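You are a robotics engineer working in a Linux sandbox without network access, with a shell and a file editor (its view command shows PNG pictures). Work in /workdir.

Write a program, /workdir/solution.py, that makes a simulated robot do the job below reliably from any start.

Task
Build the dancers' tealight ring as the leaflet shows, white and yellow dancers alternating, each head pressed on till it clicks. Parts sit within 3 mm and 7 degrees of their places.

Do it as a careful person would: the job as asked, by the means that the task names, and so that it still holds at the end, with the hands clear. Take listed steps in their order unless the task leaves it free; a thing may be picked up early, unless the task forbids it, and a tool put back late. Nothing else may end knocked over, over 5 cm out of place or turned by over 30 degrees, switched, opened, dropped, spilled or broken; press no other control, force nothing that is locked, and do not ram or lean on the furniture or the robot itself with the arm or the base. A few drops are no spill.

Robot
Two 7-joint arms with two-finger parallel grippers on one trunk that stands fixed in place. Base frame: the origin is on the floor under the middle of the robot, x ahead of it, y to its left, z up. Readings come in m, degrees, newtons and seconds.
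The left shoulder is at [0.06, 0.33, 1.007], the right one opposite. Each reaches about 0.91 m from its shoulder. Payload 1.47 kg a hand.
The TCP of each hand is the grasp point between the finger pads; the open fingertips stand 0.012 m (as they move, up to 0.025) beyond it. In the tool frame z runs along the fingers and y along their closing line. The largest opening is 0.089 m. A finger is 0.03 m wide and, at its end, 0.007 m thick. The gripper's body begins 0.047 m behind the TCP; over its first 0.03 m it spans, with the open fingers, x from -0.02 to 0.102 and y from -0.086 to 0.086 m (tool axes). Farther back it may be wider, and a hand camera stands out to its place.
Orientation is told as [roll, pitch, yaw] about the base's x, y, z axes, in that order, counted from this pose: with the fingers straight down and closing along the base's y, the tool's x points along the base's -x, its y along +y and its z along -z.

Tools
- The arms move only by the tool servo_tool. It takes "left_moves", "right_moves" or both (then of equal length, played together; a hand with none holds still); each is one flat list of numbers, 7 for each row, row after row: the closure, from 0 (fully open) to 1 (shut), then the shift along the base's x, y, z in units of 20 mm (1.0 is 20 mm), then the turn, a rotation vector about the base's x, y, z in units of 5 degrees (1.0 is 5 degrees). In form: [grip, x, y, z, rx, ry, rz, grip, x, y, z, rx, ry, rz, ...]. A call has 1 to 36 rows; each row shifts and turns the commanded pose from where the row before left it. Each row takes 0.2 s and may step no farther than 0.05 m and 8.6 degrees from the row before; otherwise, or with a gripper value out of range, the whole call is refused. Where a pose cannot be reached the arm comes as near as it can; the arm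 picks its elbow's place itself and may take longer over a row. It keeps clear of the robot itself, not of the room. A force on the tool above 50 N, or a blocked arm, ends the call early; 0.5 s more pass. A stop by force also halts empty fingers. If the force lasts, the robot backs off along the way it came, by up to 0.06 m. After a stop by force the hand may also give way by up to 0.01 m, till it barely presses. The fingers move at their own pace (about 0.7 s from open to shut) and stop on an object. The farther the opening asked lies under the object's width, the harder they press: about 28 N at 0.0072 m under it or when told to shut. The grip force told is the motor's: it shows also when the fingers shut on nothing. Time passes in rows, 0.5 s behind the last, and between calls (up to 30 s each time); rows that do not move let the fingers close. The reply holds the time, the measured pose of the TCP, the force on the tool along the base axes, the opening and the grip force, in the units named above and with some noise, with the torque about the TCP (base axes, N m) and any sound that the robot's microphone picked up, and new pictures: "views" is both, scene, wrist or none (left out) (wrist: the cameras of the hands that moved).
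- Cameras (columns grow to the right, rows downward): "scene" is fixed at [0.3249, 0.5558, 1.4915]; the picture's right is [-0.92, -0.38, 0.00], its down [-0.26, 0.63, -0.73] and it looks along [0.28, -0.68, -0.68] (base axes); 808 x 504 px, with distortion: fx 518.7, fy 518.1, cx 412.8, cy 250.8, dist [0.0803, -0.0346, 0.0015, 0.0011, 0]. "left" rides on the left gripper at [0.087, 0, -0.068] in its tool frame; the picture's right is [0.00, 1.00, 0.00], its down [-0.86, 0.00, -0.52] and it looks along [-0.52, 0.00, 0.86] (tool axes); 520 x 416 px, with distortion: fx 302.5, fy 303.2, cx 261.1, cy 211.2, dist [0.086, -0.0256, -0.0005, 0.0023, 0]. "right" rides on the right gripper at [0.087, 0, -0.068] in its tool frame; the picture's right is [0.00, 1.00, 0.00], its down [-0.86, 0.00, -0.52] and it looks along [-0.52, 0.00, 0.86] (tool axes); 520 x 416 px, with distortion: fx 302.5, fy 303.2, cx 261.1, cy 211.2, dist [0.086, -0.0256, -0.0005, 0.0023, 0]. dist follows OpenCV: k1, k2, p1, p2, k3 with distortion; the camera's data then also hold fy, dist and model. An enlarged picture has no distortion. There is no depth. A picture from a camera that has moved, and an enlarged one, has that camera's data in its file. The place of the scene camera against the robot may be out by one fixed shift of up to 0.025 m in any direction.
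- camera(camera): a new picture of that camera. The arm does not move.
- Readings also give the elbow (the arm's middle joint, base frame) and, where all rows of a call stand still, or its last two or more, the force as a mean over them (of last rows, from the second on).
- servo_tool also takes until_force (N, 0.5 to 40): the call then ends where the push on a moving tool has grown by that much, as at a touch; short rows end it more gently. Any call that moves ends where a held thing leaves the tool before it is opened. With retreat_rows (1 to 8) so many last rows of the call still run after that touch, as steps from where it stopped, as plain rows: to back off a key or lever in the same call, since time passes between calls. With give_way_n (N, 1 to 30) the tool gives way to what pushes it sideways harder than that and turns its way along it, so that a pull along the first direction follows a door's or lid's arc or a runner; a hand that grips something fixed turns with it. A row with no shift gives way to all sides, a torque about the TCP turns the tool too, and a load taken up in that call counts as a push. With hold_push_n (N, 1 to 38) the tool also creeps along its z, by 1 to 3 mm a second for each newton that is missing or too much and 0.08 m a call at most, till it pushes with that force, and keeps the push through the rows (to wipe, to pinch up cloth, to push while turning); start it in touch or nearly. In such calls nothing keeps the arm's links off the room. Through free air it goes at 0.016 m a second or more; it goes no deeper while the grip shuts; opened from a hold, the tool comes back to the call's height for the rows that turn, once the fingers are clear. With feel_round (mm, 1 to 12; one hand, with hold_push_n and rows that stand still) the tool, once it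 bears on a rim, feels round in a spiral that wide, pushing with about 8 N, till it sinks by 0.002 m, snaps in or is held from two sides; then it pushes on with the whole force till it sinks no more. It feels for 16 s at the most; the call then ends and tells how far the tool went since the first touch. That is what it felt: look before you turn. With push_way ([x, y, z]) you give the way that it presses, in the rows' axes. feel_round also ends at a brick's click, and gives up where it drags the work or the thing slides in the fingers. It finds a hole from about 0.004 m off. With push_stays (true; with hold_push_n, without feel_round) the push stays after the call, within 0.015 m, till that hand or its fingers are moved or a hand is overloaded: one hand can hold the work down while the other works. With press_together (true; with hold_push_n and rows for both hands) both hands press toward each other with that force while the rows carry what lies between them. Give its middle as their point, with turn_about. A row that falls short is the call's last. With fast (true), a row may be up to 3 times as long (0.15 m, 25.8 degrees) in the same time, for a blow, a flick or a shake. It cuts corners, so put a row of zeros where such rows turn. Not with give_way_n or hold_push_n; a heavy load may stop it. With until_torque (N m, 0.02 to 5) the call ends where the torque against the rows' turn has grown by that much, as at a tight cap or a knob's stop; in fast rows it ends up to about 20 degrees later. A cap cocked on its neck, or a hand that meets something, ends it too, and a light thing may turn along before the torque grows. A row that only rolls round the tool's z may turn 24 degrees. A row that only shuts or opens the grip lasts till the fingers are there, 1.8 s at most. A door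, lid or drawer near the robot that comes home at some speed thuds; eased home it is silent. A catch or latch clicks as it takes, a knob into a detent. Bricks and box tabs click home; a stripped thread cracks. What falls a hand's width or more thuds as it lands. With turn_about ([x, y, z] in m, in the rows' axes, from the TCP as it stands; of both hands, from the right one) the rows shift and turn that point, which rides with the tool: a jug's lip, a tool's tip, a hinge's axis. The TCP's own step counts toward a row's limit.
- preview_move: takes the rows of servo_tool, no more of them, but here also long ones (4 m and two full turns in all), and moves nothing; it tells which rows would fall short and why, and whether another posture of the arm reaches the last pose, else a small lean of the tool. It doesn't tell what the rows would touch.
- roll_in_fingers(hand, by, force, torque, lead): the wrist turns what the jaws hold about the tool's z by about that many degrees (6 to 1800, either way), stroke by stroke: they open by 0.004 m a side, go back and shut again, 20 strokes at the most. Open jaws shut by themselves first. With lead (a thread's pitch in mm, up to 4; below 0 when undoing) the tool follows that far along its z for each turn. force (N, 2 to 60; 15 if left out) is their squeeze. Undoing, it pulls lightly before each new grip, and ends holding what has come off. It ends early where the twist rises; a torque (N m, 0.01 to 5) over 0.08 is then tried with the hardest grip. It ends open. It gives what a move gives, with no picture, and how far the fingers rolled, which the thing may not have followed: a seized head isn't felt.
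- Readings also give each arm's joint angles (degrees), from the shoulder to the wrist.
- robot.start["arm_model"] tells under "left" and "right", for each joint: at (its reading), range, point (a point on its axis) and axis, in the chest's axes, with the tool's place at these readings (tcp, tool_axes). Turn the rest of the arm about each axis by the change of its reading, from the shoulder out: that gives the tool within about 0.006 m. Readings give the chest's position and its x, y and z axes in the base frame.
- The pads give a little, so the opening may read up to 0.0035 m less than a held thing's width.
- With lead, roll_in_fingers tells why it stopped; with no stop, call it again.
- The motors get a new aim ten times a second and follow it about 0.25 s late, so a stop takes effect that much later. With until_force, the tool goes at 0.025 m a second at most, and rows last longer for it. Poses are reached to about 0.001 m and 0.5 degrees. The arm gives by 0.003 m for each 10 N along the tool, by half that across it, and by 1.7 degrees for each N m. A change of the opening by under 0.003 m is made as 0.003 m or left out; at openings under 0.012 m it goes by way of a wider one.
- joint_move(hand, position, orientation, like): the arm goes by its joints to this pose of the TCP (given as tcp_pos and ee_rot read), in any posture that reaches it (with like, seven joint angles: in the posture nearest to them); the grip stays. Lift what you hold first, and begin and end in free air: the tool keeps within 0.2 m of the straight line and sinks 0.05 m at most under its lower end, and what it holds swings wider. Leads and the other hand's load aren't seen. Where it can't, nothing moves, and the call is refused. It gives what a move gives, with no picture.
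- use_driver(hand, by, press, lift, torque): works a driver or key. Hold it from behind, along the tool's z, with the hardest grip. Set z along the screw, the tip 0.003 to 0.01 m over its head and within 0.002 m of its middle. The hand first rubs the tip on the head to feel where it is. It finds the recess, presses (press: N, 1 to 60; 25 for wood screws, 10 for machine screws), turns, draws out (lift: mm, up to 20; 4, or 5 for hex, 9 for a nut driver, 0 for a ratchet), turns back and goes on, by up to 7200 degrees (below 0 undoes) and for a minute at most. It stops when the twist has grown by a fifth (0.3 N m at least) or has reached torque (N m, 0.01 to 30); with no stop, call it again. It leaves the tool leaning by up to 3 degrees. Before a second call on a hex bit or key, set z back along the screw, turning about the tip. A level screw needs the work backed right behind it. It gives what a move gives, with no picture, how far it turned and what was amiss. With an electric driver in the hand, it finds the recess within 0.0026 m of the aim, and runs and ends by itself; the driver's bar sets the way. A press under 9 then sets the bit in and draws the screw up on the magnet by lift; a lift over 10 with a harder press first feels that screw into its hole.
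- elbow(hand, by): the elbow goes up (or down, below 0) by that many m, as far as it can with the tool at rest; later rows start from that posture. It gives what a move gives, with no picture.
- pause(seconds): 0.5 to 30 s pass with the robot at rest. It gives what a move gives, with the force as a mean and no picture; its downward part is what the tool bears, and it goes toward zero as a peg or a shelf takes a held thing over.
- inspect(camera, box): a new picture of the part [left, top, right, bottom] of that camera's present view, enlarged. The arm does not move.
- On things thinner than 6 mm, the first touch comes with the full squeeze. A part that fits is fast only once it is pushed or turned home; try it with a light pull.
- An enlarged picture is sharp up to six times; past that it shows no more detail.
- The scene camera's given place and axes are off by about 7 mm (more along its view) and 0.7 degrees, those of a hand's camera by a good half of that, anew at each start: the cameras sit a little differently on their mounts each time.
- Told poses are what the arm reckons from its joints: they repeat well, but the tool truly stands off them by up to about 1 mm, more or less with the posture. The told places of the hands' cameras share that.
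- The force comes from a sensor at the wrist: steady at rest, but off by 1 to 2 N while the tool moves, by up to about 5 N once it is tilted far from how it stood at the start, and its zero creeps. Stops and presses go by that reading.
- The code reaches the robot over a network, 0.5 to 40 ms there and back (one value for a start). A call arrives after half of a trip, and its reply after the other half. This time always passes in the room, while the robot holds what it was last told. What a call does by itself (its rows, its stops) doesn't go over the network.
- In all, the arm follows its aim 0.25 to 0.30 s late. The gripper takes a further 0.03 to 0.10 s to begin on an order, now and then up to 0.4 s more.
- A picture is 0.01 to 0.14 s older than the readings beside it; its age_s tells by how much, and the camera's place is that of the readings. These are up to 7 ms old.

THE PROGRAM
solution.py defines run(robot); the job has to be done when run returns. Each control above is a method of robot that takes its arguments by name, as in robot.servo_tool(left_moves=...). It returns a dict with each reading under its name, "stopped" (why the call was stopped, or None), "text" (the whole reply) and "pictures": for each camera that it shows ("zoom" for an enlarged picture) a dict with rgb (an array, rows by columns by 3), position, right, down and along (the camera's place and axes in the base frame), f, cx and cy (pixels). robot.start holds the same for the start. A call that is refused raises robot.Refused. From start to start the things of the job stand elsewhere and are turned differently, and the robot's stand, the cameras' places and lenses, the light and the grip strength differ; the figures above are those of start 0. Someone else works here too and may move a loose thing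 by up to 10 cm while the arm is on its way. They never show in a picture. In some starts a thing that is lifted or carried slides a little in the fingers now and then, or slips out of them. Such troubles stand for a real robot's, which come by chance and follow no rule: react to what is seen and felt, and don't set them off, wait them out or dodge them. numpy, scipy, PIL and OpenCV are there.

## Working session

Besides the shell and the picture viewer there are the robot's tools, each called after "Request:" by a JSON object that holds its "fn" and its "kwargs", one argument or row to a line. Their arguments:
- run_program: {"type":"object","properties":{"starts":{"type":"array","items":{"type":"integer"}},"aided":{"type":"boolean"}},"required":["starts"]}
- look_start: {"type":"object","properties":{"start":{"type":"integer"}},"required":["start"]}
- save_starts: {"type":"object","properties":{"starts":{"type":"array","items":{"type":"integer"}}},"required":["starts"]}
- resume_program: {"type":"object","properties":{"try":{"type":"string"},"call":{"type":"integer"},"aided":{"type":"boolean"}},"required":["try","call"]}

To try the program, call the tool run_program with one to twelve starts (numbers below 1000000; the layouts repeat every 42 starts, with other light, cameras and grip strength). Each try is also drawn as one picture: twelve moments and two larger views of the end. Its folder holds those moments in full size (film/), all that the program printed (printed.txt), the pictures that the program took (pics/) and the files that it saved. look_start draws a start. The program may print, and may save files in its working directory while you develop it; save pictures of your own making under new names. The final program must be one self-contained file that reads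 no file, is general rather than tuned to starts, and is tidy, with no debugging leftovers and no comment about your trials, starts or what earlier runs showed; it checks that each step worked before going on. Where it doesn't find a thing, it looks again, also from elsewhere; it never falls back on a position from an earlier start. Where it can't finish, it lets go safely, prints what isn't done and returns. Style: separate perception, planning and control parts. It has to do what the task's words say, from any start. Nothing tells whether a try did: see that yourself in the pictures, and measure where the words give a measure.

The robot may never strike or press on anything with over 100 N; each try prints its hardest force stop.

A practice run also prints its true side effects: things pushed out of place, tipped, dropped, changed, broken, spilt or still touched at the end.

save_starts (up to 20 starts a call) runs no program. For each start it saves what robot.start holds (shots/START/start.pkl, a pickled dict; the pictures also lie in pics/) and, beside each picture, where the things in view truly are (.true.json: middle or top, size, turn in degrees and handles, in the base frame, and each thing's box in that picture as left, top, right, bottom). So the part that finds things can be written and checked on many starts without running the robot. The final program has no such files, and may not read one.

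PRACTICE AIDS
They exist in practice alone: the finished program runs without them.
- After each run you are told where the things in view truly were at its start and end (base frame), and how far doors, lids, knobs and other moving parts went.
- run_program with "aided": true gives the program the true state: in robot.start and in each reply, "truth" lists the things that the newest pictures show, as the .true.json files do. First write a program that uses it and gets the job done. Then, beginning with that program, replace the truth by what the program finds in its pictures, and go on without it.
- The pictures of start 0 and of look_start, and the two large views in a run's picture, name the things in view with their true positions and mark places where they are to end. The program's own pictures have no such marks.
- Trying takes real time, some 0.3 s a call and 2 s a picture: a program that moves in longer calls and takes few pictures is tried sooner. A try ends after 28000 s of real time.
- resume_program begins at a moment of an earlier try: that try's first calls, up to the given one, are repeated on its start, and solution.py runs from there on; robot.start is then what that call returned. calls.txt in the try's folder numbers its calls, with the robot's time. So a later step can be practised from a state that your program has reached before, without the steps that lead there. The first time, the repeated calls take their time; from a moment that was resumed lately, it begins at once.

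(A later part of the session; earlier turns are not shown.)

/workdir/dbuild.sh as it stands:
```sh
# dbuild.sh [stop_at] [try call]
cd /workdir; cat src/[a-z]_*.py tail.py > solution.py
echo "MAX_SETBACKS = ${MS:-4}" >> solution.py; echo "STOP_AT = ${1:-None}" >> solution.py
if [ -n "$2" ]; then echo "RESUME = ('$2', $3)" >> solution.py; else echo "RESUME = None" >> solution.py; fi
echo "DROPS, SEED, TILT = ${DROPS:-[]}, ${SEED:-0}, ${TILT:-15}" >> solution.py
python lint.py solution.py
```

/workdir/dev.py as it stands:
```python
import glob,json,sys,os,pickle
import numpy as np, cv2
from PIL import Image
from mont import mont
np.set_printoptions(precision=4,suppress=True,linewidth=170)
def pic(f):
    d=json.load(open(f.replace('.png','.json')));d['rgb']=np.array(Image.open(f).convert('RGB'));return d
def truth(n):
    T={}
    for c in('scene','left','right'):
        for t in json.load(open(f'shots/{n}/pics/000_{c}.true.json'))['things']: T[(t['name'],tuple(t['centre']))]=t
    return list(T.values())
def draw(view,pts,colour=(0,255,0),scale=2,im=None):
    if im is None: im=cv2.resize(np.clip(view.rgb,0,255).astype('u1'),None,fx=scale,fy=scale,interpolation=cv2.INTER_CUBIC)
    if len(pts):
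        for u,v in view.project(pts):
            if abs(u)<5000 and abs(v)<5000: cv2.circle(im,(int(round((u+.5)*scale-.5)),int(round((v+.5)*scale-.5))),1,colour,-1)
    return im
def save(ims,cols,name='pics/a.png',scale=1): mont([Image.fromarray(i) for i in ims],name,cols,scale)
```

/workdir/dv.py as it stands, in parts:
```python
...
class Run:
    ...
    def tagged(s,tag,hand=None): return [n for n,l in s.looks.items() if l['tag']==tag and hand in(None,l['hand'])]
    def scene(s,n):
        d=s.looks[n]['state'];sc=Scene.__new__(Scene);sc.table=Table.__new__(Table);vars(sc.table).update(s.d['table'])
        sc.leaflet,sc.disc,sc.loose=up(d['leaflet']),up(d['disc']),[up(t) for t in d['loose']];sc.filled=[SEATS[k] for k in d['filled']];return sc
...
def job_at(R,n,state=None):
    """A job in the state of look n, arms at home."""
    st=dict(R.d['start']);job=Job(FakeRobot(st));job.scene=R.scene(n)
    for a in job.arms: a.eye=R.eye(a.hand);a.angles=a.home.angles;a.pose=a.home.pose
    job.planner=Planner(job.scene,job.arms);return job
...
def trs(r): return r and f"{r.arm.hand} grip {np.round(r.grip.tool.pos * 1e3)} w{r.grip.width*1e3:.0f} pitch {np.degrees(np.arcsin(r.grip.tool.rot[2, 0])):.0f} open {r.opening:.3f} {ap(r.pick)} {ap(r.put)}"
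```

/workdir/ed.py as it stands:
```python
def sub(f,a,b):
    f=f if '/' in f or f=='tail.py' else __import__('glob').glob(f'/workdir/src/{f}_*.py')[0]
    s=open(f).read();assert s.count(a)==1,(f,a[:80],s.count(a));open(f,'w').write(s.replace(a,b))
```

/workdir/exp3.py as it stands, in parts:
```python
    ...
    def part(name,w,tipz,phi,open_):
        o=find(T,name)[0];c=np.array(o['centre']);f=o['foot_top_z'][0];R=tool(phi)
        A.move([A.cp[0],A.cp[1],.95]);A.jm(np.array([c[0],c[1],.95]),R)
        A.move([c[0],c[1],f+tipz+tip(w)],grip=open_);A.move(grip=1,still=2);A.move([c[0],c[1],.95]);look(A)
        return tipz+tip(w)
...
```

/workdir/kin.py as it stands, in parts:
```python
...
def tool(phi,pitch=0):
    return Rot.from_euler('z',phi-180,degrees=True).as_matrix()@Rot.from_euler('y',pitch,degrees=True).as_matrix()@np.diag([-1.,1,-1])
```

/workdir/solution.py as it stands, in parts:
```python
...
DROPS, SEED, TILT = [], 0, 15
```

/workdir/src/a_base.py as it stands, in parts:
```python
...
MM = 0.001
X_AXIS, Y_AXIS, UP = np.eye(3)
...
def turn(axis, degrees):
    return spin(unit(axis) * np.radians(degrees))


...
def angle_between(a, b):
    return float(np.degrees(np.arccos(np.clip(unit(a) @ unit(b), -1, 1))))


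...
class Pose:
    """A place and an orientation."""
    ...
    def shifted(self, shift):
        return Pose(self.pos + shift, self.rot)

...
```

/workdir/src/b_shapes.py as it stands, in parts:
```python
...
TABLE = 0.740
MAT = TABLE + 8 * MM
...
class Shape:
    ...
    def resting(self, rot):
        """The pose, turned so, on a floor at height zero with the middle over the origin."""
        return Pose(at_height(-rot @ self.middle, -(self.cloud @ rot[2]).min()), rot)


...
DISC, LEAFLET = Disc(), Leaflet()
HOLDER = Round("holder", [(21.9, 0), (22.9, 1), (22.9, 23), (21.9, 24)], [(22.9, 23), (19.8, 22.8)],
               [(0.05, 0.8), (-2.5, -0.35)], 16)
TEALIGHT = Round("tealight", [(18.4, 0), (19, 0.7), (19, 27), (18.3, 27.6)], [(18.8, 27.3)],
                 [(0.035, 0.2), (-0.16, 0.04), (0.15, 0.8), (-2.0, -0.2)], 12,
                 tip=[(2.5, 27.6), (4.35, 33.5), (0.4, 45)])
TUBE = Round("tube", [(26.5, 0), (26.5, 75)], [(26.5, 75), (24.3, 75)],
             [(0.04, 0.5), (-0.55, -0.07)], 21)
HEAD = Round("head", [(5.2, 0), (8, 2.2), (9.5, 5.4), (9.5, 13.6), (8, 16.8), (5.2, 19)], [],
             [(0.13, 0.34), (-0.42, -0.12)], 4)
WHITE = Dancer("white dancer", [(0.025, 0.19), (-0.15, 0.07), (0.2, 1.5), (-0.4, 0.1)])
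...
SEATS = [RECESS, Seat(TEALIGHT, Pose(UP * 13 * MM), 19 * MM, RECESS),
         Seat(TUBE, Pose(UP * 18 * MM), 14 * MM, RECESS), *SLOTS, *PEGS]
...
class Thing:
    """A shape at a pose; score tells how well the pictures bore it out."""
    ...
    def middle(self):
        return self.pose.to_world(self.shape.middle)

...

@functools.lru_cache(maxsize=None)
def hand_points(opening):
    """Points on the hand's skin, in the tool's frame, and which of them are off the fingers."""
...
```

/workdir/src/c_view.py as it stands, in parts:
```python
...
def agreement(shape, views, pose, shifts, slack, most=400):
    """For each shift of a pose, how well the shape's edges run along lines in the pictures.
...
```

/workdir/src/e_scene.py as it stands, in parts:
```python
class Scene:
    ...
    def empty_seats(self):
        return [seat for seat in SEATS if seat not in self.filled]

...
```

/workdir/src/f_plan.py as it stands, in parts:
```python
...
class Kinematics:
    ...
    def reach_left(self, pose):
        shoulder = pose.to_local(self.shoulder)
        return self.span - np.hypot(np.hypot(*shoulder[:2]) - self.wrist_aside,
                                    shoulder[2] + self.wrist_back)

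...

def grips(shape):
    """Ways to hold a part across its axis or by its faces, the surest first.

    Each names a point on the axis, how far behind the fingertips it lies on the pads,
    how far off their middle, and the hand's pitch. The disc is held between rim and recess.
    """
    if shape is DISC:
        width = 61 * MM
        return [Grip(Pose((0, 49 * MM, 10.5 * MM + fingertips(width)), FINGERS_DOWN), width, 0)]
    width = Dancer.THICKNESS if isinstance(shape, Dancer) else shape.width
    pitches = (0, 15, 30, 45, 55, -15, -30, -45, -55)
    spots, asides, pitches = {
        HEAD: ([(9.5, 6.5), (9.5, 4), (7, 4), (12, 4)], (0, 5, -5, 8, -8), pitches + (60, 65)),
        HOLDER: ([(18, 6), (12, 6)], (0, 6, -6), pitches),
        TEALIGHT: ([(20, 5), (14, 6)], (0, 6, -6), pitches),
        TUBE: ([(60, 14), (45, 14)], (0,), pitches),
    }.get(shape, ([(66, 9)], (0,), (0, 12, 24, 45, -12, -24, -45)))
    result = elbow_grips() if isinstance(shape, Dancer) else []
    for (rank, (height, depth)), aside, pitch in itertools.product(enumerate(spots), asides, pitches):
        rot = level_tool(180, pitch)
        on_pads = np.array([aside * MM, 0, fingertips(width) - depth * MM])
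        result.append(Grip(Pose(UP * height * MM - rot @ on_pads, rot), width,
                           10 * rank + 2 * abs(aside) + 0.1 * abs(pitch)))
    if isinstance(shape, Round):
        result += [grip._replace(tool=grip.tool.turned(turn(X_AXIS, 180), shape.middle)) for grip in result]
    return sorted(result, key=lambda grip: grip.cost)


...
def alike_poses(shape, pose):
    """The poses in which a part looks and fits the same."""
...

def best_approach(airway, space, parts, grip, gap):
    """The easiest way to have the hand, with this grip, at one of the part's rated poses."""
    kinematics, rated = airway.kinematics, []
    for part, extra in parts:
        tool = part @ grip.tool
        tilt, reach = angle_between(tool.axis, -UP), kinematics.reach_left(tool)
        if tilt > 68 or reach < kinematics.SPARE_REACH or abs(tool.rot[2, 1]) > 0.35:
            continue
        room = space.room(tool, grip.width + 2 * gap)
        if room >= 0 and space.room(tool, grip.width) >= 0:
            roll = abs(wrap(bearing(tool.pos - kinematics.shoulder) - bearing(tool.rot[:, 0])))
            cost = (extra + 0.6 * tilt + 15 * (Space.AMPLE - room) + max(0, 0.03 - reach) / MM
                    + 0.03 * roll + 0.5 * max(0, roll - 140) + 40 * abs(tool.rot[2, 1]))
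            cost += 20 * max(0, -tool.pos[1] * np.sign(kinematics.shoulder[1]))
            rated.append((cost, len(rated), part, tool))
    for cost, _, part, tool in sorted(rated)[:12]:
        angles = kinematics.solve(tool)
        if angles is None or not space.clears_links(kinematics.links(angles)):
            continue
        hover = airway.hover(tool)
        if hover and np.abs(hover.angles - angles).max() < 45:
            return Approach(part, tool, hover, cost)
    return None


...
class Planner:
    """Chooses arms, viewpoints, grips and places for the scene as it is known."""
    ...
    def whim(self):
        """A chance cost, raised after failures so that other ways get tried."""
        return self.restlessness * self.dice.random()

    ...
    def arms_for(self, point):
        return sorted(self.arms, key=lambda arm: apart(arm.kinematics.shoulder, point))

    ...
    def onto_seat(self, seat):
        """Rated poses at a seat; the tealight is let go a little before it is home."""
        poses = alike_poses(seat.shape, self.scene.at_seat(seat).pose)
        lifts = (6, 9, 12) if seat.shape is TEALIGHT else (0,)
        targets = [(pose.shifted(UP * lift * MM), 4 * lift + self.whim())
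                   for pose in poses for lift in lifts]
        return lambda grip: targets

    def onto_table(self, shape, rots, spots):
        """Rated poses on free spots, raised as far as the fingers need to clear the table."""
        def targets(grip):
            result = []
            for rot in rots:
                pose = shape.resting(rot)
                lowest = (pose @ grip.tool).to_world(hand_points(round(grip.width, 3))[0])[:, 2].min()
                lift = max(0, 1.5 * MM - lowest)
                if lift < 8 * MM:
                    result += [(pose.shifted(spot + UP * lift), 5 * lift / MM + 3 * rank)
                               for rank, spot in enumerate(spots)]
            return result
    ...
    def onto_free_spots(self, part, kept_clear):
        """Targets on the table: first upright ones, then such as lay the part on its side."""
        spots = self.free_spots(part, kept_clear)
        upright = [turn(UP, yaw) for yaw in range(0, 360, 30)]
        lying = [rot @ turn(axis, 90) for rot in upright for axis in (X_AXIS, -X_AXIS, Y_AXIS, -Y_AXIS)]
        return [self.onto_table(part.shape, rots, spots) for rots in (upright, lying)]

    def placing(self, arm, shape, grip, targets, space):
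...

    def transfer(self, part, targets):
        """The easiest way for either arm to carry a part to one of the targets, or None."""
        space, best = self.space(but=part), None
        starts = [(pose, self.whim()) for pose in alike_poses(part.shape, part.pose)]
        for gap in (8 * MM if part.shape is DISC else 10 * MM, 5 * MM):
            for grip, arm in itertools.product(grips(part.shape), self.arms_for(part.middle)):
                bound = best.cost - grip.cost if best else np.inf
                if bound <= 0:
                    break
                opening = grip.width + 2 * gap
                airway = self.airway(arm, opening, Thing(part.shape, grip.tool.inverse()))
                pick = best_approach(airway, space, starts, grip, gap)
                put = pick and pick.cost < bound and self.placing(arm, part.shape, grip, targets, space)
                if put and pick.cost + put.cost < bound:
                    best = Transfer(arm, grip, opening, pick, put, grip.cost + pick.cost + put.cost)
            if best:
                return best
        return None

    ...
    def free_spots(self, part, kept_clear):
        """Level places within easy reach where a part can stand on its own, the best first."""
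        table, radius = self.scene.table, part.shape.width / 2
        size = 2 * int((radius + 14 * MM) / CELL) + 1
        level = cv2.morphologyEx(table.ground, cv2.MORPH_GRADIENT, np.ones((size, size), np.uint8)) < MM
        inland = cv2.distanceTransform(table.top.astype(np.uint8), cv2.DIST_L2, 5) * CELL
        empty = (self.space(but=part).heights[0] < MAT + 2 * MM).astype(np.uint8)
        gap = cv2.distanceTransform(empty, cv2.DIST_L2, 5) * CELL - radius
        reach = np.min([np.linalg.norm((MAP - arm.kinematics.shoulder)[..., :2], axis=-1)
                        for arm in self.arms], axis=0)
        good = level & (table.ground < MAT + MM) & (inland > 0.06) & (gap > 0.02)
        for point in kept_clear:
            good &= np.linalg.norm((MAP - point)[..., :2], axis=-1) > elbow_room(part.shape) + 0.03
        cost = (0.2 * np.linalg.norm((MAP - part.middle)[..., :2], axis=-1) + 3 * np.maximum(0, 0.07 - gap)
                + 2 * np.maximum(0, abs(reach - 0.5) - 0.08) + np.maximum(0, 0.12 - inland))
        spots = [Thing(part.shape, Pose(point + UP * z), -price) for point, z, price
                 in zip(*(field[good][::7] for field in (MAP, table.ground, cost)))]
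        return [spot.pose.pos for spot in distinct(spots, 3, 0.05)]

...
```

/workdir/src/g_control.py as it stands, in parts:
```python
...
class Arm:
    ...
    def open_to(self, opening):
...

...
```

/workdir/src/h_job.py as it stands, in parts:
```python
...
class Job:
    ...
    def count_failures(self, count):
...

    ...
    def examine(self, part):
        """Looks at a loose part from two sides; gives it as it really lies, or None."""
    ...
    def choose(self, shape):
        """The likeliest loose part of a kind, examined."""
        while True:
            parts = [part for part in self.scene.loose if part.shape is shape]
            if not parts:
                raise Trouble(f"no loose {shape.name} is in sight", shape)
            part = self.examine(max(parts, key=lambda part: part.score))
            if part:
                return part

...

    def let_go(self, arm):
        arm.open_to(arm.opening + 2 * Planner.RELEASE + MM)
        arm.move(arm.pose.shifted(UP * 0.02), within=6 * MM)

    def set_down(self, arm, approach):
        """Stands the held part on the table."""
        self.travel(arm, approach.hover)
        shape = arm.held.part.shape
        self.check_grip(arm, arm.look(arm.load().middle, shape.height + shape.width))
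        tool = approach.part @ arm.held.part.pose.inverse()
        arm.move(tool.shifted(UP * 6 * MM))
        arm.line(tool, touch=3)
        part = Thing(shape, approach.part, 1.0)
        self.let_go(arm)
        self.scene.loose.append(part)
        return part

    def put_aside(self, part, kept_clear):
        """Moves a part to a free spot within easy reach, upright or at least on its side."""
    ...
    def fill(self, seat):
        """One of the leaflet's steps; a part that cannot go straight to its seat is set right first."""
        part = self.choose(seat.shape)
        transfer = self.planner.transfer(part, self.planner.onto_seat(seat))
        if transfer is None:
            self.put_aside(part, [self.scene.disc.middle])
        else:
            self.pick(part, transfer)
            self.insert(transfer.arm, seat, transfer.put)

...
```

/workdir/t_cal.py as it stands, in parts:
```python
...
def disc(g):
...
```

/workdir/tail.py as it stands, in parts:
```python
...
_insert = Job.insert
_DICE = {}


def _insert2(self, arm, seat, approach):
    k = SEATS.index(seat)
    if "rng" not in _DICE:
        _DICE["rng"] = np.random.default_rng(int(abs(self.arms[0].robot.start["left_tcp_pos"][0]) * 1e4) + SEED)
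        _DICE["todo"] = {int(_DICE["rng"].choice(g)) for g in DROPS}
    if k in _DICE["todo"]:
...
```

```bash
cd /workdir && cat > e1.py <<'EOF'
from ed import sub
sub('f', '''        """Targets on the table: first upright ones, then such as lay the part on its side."""
        spots = self.free_spots(part, kept_clear)
        upright = [turn(UP, yaw) for yaw in range(0, 360, 30)]
        lying = [rot @ turn(axis, 90) for rot in upright for axis in (X_AXIS, -X_AXIS, Y_AXIS, -Y_AXIS)]
        return [self.onto_table(part.shape, rots, spots) for rots in (upright, lying)]
''', '''        """Sets of targets on the table: upright ones, then lying ones that can be stood up later."""
        shape, space, spots = part.shape, self.space(but=part), self.free_spots(part, kept_clear)
        upright = self.onto_table(shape, [turn(UP, yaw) for yaw in range(0, 360, 30)], spots)
        yield upright
        ways = sorted(range(-150, 181, 30), key=lambda way: abs(way) + self.whim())
        for spot, way in itertools.product(spots, ways):
            rot = turn(UP, way - 90) @ turn(X_AXIS, 90)
            if self.transfer(Thing(shape, shape.resting(rot).shifted(spot)), upright, space):
                rolls = (0, 180) if isinstance(shape, Dancer) else (90, 270)
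                yield self.onto_table(shape, [rot @ turn(UP, roll) for roll in rolls], [spot])
''')
sub('f', '''    def transfer(self, part, targets):
        """The easiest way for either arm to carry a part to one of the targets, or None."""
        space, best = self.space(but=part), None
        starts = [(pose, self.whim()) for pose in alike_poses(part.shape, part.pose)]
        for gap in (8 * MM if part.shape is DISC else 10 * MM, 5 * MM):
            for grip, arm in itertools.product(grips(part.shape), self.arms_for(part.middle)):
''', '''    def transfer(self, part, targets, space=None):
        """The easiest way for either arm to carry a part to one of the targets, or None."""
        space, best = space or self.space(but=part), None
        starts = [(pose, self.whim()) for pose in alike_poses(part.shape, part.pose)]
        fitting = [grip for grip in grips(part.shape) if any(is_handy(pose @ grip.tool) for pose, _ in starts)
                   and any(is_handy(pose @ grip.tool) for pose, _ in targets(grip))]
        for gap in (10 * MM, 5 * MM, 3 * MM):
            for grip, arm in itertools.product(fitting, self.arms_for(part.middle)):
''')
sub('f', '''def best_approach(airway''', '''def is_handy(tool):
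    """Whether a hand points down, by 22 degrees at least, with its fingers about level."""
    return tool.rot[2, 2] < -0.375 and abs(tool.rot[2, 1]) < 0.4


def best_approach(airway''')
sub('f', '''        tilt, reach = angle_between(tool.axis, -UP), kinematics.reach_left(tool)
        if tilt > 68 or reach < kinematics.SPARE_REACH or abs(tool.rot[2, 1]) > 0.35:
            continue
''', '''        if not is_handy(tool) or kinematics.reach_left(tool) < kinematics.SPARE_REACH:
            continue
        tilt, reach = angle_between(tool.axis, -UP), kinematics.reach_left(tool)
''')
sub('f', '''                pose = shape.resting(rot)
                lowest = (pose @ grip.tool)''', '''                if not is_handy(Pose(rot=rot) @ grip.tool):
                    continue
                pose = shape.resting(rot)
                lowest = (pose @ grip.tool)''')
sub('f', "5 * lift / MM + 3 * rank)", "8 * lift / MM + 3 * rank + self.whim())")
sub('f', "table, radius = self.scene.table, part.shape.width / 2", "table, radius = self.scene.table, max(part.shape.width, part.shape.height) / 2")
sub('f', "def grips(shape):", "@functools.lru_cache(maxsize=None)\ndef grips(shape):")
sub('h', '''            self.put_aside(part, [self.scene.disc.middle])
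        else:''', '''            self.put_aside(part, [self.scene.disc.middle])
            self.count_failures(self.failures + 1)
        else:''')
sub('h', '''            part = self.examine(max(parts, key=lambda part: part.score))
''', '''            part = self.examine(max(parts, key=lambda part: part.score + 0.1 * (part.lean < 20)))
''')
EOF
python e1.py; bash dbuild.sh; cat > t9.py <<'EOF'
from dv import *
R=Run('016_start6');n=R.tagged('examine')[8];job=job_at(R,n);sc=job.scene;pl=job.planner
sc.loose=[t for t in sc.loose if t.middle[0]>.32]
def chain(t):
    for k in range(4):
        sc.loose.append(t);t0=time.time();seat=next(s for s in sc.empty_seats() if s.shape is t.shape)
        r=pl.transfer(t,pl.onto_seat(seat));end=bool(r)
        if not r: r=next((r for g in pl.onto_free_spots(t,[sc.disc.middle]) for r in [pl.transfer(t,g)] if r),None)
        sc.loose.pop();print('  ',k,trs(r),round(time.time()-t0,1))
        if end or not r: return
        t=Thing(t.shape,r.put.part,.7)
for xy,yaw in (((.40,.05),20),((.62,.11),-70)):
    print('dancer');chain(Thing(WHITE,WHITE.resting(turn(UP,yaw)@turn(X_AXIS,90)).shifted((*xy,TABLE)),.7))
sc.filled=SEATS[:9];sc.loose=[t for t in sc.loose if t.shape is HEAD]
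print('head');chain(Thing(HEAD,HEAD.resting(turn(X_AXIS,180)).shifted((.42,-.08,TABLE)),.7))
sc.filled=[]
for sh,rot in ((HOLDER,turn(X_AXIS,180)),(TEALIGHT,turn(X_AXIS,137)),(TEALIGHT,turn(Y_AXIS,90)),(TUBE,turn(Y_AXIS,90))):
    sc.filled=SEATS[:[HOLDER,TEALIGHT,TUBE].index(sh)];print(sh.name);chain(Thing(sh,sh.resting(rot).shifted((.5,-.17,TABLE)),.7))
EOF
python t9.py
```

```text
dancer
   0 left grip [  0. -20.  59.] w52 pitch 90 open 0.072 [[0.405 0.036 0.764] tilt 0 cam -70 c1 lean 90 z 0.7440] [[0.461 0.432 0.764] tilt 0 cam 150 c4 lean 90 z 0.7440] 0.5
   1 left grip [-0. 23. 62.] w52 pitch -50 open 0.072 [[0.458 0.433 0.767] tilt 40 cam -30 c25 lean 90 z 0.7440] [[0.497 0.424 0.802] tilt 50 cam -0 c30 lean 0 z 0.7400] 0.3
   2 left grip [ 0.  0. 82.] w8 pitch 0 open 0.028 [[0.474 0.424 0.822] tilt 0 cam 90 c2 lean 0 z 0.7400] [[0.486 0.007 0.83 ] tilt 0 cam 35 c17 lean 0 z 0.7480] 0.1
dancer
   0 left grip [-0. 20. 59.] w52 pitch -90 open 0.072 [[0.606 0.105 0.764] tilt 0 cam 20 c31 lean 90 z 0.7440] [[0.621 0.4   0.764] tilt 0 cam -30 c1 lean 90 z 0.7440] 0.4
   1 left grip [-0. 23. 62.] w52 pitch -50 open 0.072 [[0.618 0.401 0.767] tilt 40 cam -30 c25 lean 90 z 0.7440] [[0.634 0.415 0.802] tilt 50 cam 90 c32 lean 0 z 0.7400] 0.3
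   2 left grip [ 0.  0. 82.] w8 pitch 0 open 0.028 [[0.634 0.392 0.822] tilt 0 cam -0 c0 lean 0 z 0.7400] [[0.486 0.007 0.83 ] tilt 0 cam 35 c17 lean 0 z 0.7480] 0.1
head
   0 left grip [14. -0. -8.] w19 pitch -60 open 0.039 [[ 0.406 -0.08   0.767] tilt 60 cam 0 c39 lean 180 z 0.7590] [[0.433 0.093 0.769] tilt 30 cam 30 c79 lean 90 z 0.7550] 5.6
   1 left grip [14.  0. 27.] w19 pitch 60 open 0.039 [[0.403 0.075 0.769] tilt 30 cam -150 c21 lean 90 z 0.7550] [[ 0.569 -0.032  0.851] tilt 60 cam -25 c37 lean 0 z 0.8240] 1.3
holder
   0 right grip [14. -0. -4.] w46 pitch -55 open 0.066 [[ 0.496 -0.156  0.768] tilt 55 cam -75 c51 lean 180 z 0.7640] [[ 0.58  -0.218  0.785] tilt 35 cam -0 c36 lean 90 z 0.7709] 0.7
   1 left grip [-9.  0. 33.] w46 pitch -30 open 0.066 [[ 0.543 -0.218  0.779] tilt 60 cam -0 c42 lean 90 z 0.7709] [[ 0.564 -0.209  0.781] tilt 30 cam 90 c26 lean 0 z 0.7480] 1.8
   2 right grip [ 0.  0. 35.] w46 pitch 0 open 0.066 [[ 0.564 -0.218  0.783] tilt 0 cam 15 c0 lean 0 z 0.7480] [[ 0.521 -0.043  0.783] tilt 0 cam 35 c0 lean 0 z 0.7480] 0.0
tealight
   0 right grip [16. -0. -3.] w38 pitch -55 open 0.058 [[ 0.5   -0.17   0.786] tilt 12 cam 90 c9 lean 137 z 0.7729] [[ 0.579 -0.21   0.783] tilt 35 cam -0 c36 lean 90 z 0.7670] 0.9
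   1 left grip [-10.   0.  37.] w38 pitch -30 open 0.058 [[ 0.539 -0.21   0.777] tilt 60 cam -0 c42 lean 90 z 0.7670] [[ 0.53  -0.04   0.802] tilt 30 cam 20 c69 lean 0 z 0.7650] 0.4
tealight
   0 right grip [18.  0. 29.] w38 pitch 45 open 0.058 [[ 0.515 -0.17   0.777] tilt 45 cam -0 c28 lean 90 z 0.7590] [[ 0.547 -0.201  0.777] tilt 45 cam -30 c28 lean 0 z 0.7480] 0.6
   1 right grip [ 0.  0. 39.] w38 pitch 0 open 0.058 [[ 0.562 -0.21   0.787] tilt 0 cam 15 c0 lean 0 z 0.7480] [[ 0.521 -0.043  0.798] tilt 0 cam 35 c24 lean 0 z 0.7590] 0.6
tube
   0 None 5.1
```

```bash
cd /workdir && cat > t10.py <<'EOF'
exec(open('t9.py').read().split('for xy,yaw')[0])
sc.loose=[t for t in sc.loose if t.shape is HEAD];sc.filled=SEATS[:2]
print([np.round(t.middle,3) for t in sc.loose])
for xy,z in (((.5,-.17),TABLE),((.55,-.24),MAT),((.42,.08),TABLE)):
  for yaw in (0,100,180):
    t=Thing(TUBE,TUBE.resting(turn(UP,yaw)@turn(Y_AXIS,90)).shifted((*xy,z)),.7);print(xy,yaw,len(pl.free_spots(t,[sc.disc.middle])));chain(t)
EOF
python t10.py
```

```text
[array([ 0.356, -0.346,  0.75 ]), array([ 0.63 , -0.388,  0.751]), array([ 0.343, -0.021,  0.749]), array([ 0.481, -0.274,  0.756]), array([ 0.357, -0.152,  0.744]), array([ 0.405, -0.238,  0.76 ]), array([0.381, 0.32 , 0.747])]
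(0.5, -0.17) 0 3
   0 None 5.4
(0.5, -0.17) 100 3
   0 right grip [-7.  0. 50.] w53 pitch -55 open 0.073 [[ 0.498 -0.158  0.773] tilt 35 cam -80 c24 lean 90 z 0.7665] [[ 0.52  -0.037  0.808] tilt 55 cam 95 c35 lean 0 z 0.7580] 0.1
(0.5, -0.17) 180 3
   0 None 5.2
(0.55, -0.24) 0 3
   0 right grip [ 7.  0. 50.] w53 pitch 55 open 0.073 [[ 0.562 -0.24   0.781] tilt 35 cam -0 c21 lean 90 z 0.7745] [[ 0.515 -0.047  0.808] tilt 55 cam 35 c33 lean 0 z 0.7580] 0.1
(0.55, -0.24) 100 3
   0 right grip [ 7.  0. 65.] w53 pitch 55 open 0.073 [[ 0.545 -0.213  0.781] tilt 35 cam 100 c24 lean 90 z 0.7745] [[ 0.515 -0.047  0.823] tilt 55 cam 35 c33 lean 0 z 0.7580] 0.1
(0.55, -0.24) 180 3
   0 left grip [-4.  0. 52.] w53 pitch -30 open 0.073 [[ 0.535 -0.24   0.779] tilt 60 cam -0 c42 lean 90 z 0.7745] [[ 0.525 -0.042  0.81 ] tilt 30 cam 20 c21 lean 0 z 0.7580] 0.1
(0.42, 0.08) 0 3
   0 left grip [ 7.  0. 65.] w53 pitch 55 open 0.073 [[0.447 0.08  0.773] tilt 35 cam -0 c22 lean 90 z 0.7665] [[ 0.516 -0.039  0.823] tilt 55 cam -40 c34 lean 0 z 0.7580] 0.1
(0.42, 0.08) 100 3
   0 left grip [-6.  0. 66.] w53 pitch -45 open 0.073 [[0.415 0.108 0.772] tilt 45 cam -80 c28 lean 90 z 0.7665] [[ 0.526 -0.04   0.824] tilt 45 cam 35 c30 lean 0 z 0.7580] 0.1
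(0.42, 0.08) 180 3
   0 right grip [-4.  0. 67.] w53 pitch -30 open 0.073 [[0.39  0.08  0.771] tilt 60 cam -0 c39 lean 90 z 0.7665] [[ 0.524 -0.041  0.825] tilt 30 cam 35 c18 lean 0 z 0.7580] 0.1
```

```bash
cd /workdir && cat > e1.py <<'EOF'
from ed import sub
sub('h', '''        part = Thing(shape, approach.part, 1.0)
        self.let_go(arm)
''', '''        part = Thing(shape, approach.part, 1.0)
        arm.open_to(arm.opening + 5 * MM)
        self.let_go(arm, arm.opening + 6 * MM)
''')
sub('h', '''    def let_go(self, arm):
        arm.open_to(arm.opening + 2 * Planner.RELEASE + MM)
''', '''    def let_go(self, arm, opening):
        arm.open_to(opening)
''')
sub('h', '''        self.let_go(arm)
''', '''        self.let_go(arm, arm.opening + 2 * Planner.RELEASE + MM)
''')
sub('tail.py', '''_DICE = {}
''', '''_DICE = {}
_print = print


def print(*a, **k):
    if "file" in k or not str(a[0]).startswith("Setback"):
        _print(*a, **k)
''')
EOF
python e1.py; MS=10 DROPS="[[0,1,2],[3,4,5,6,7,8],[9,10,11,12,13,14]]" bash dbuild.sh
```

```text
(no output)
```

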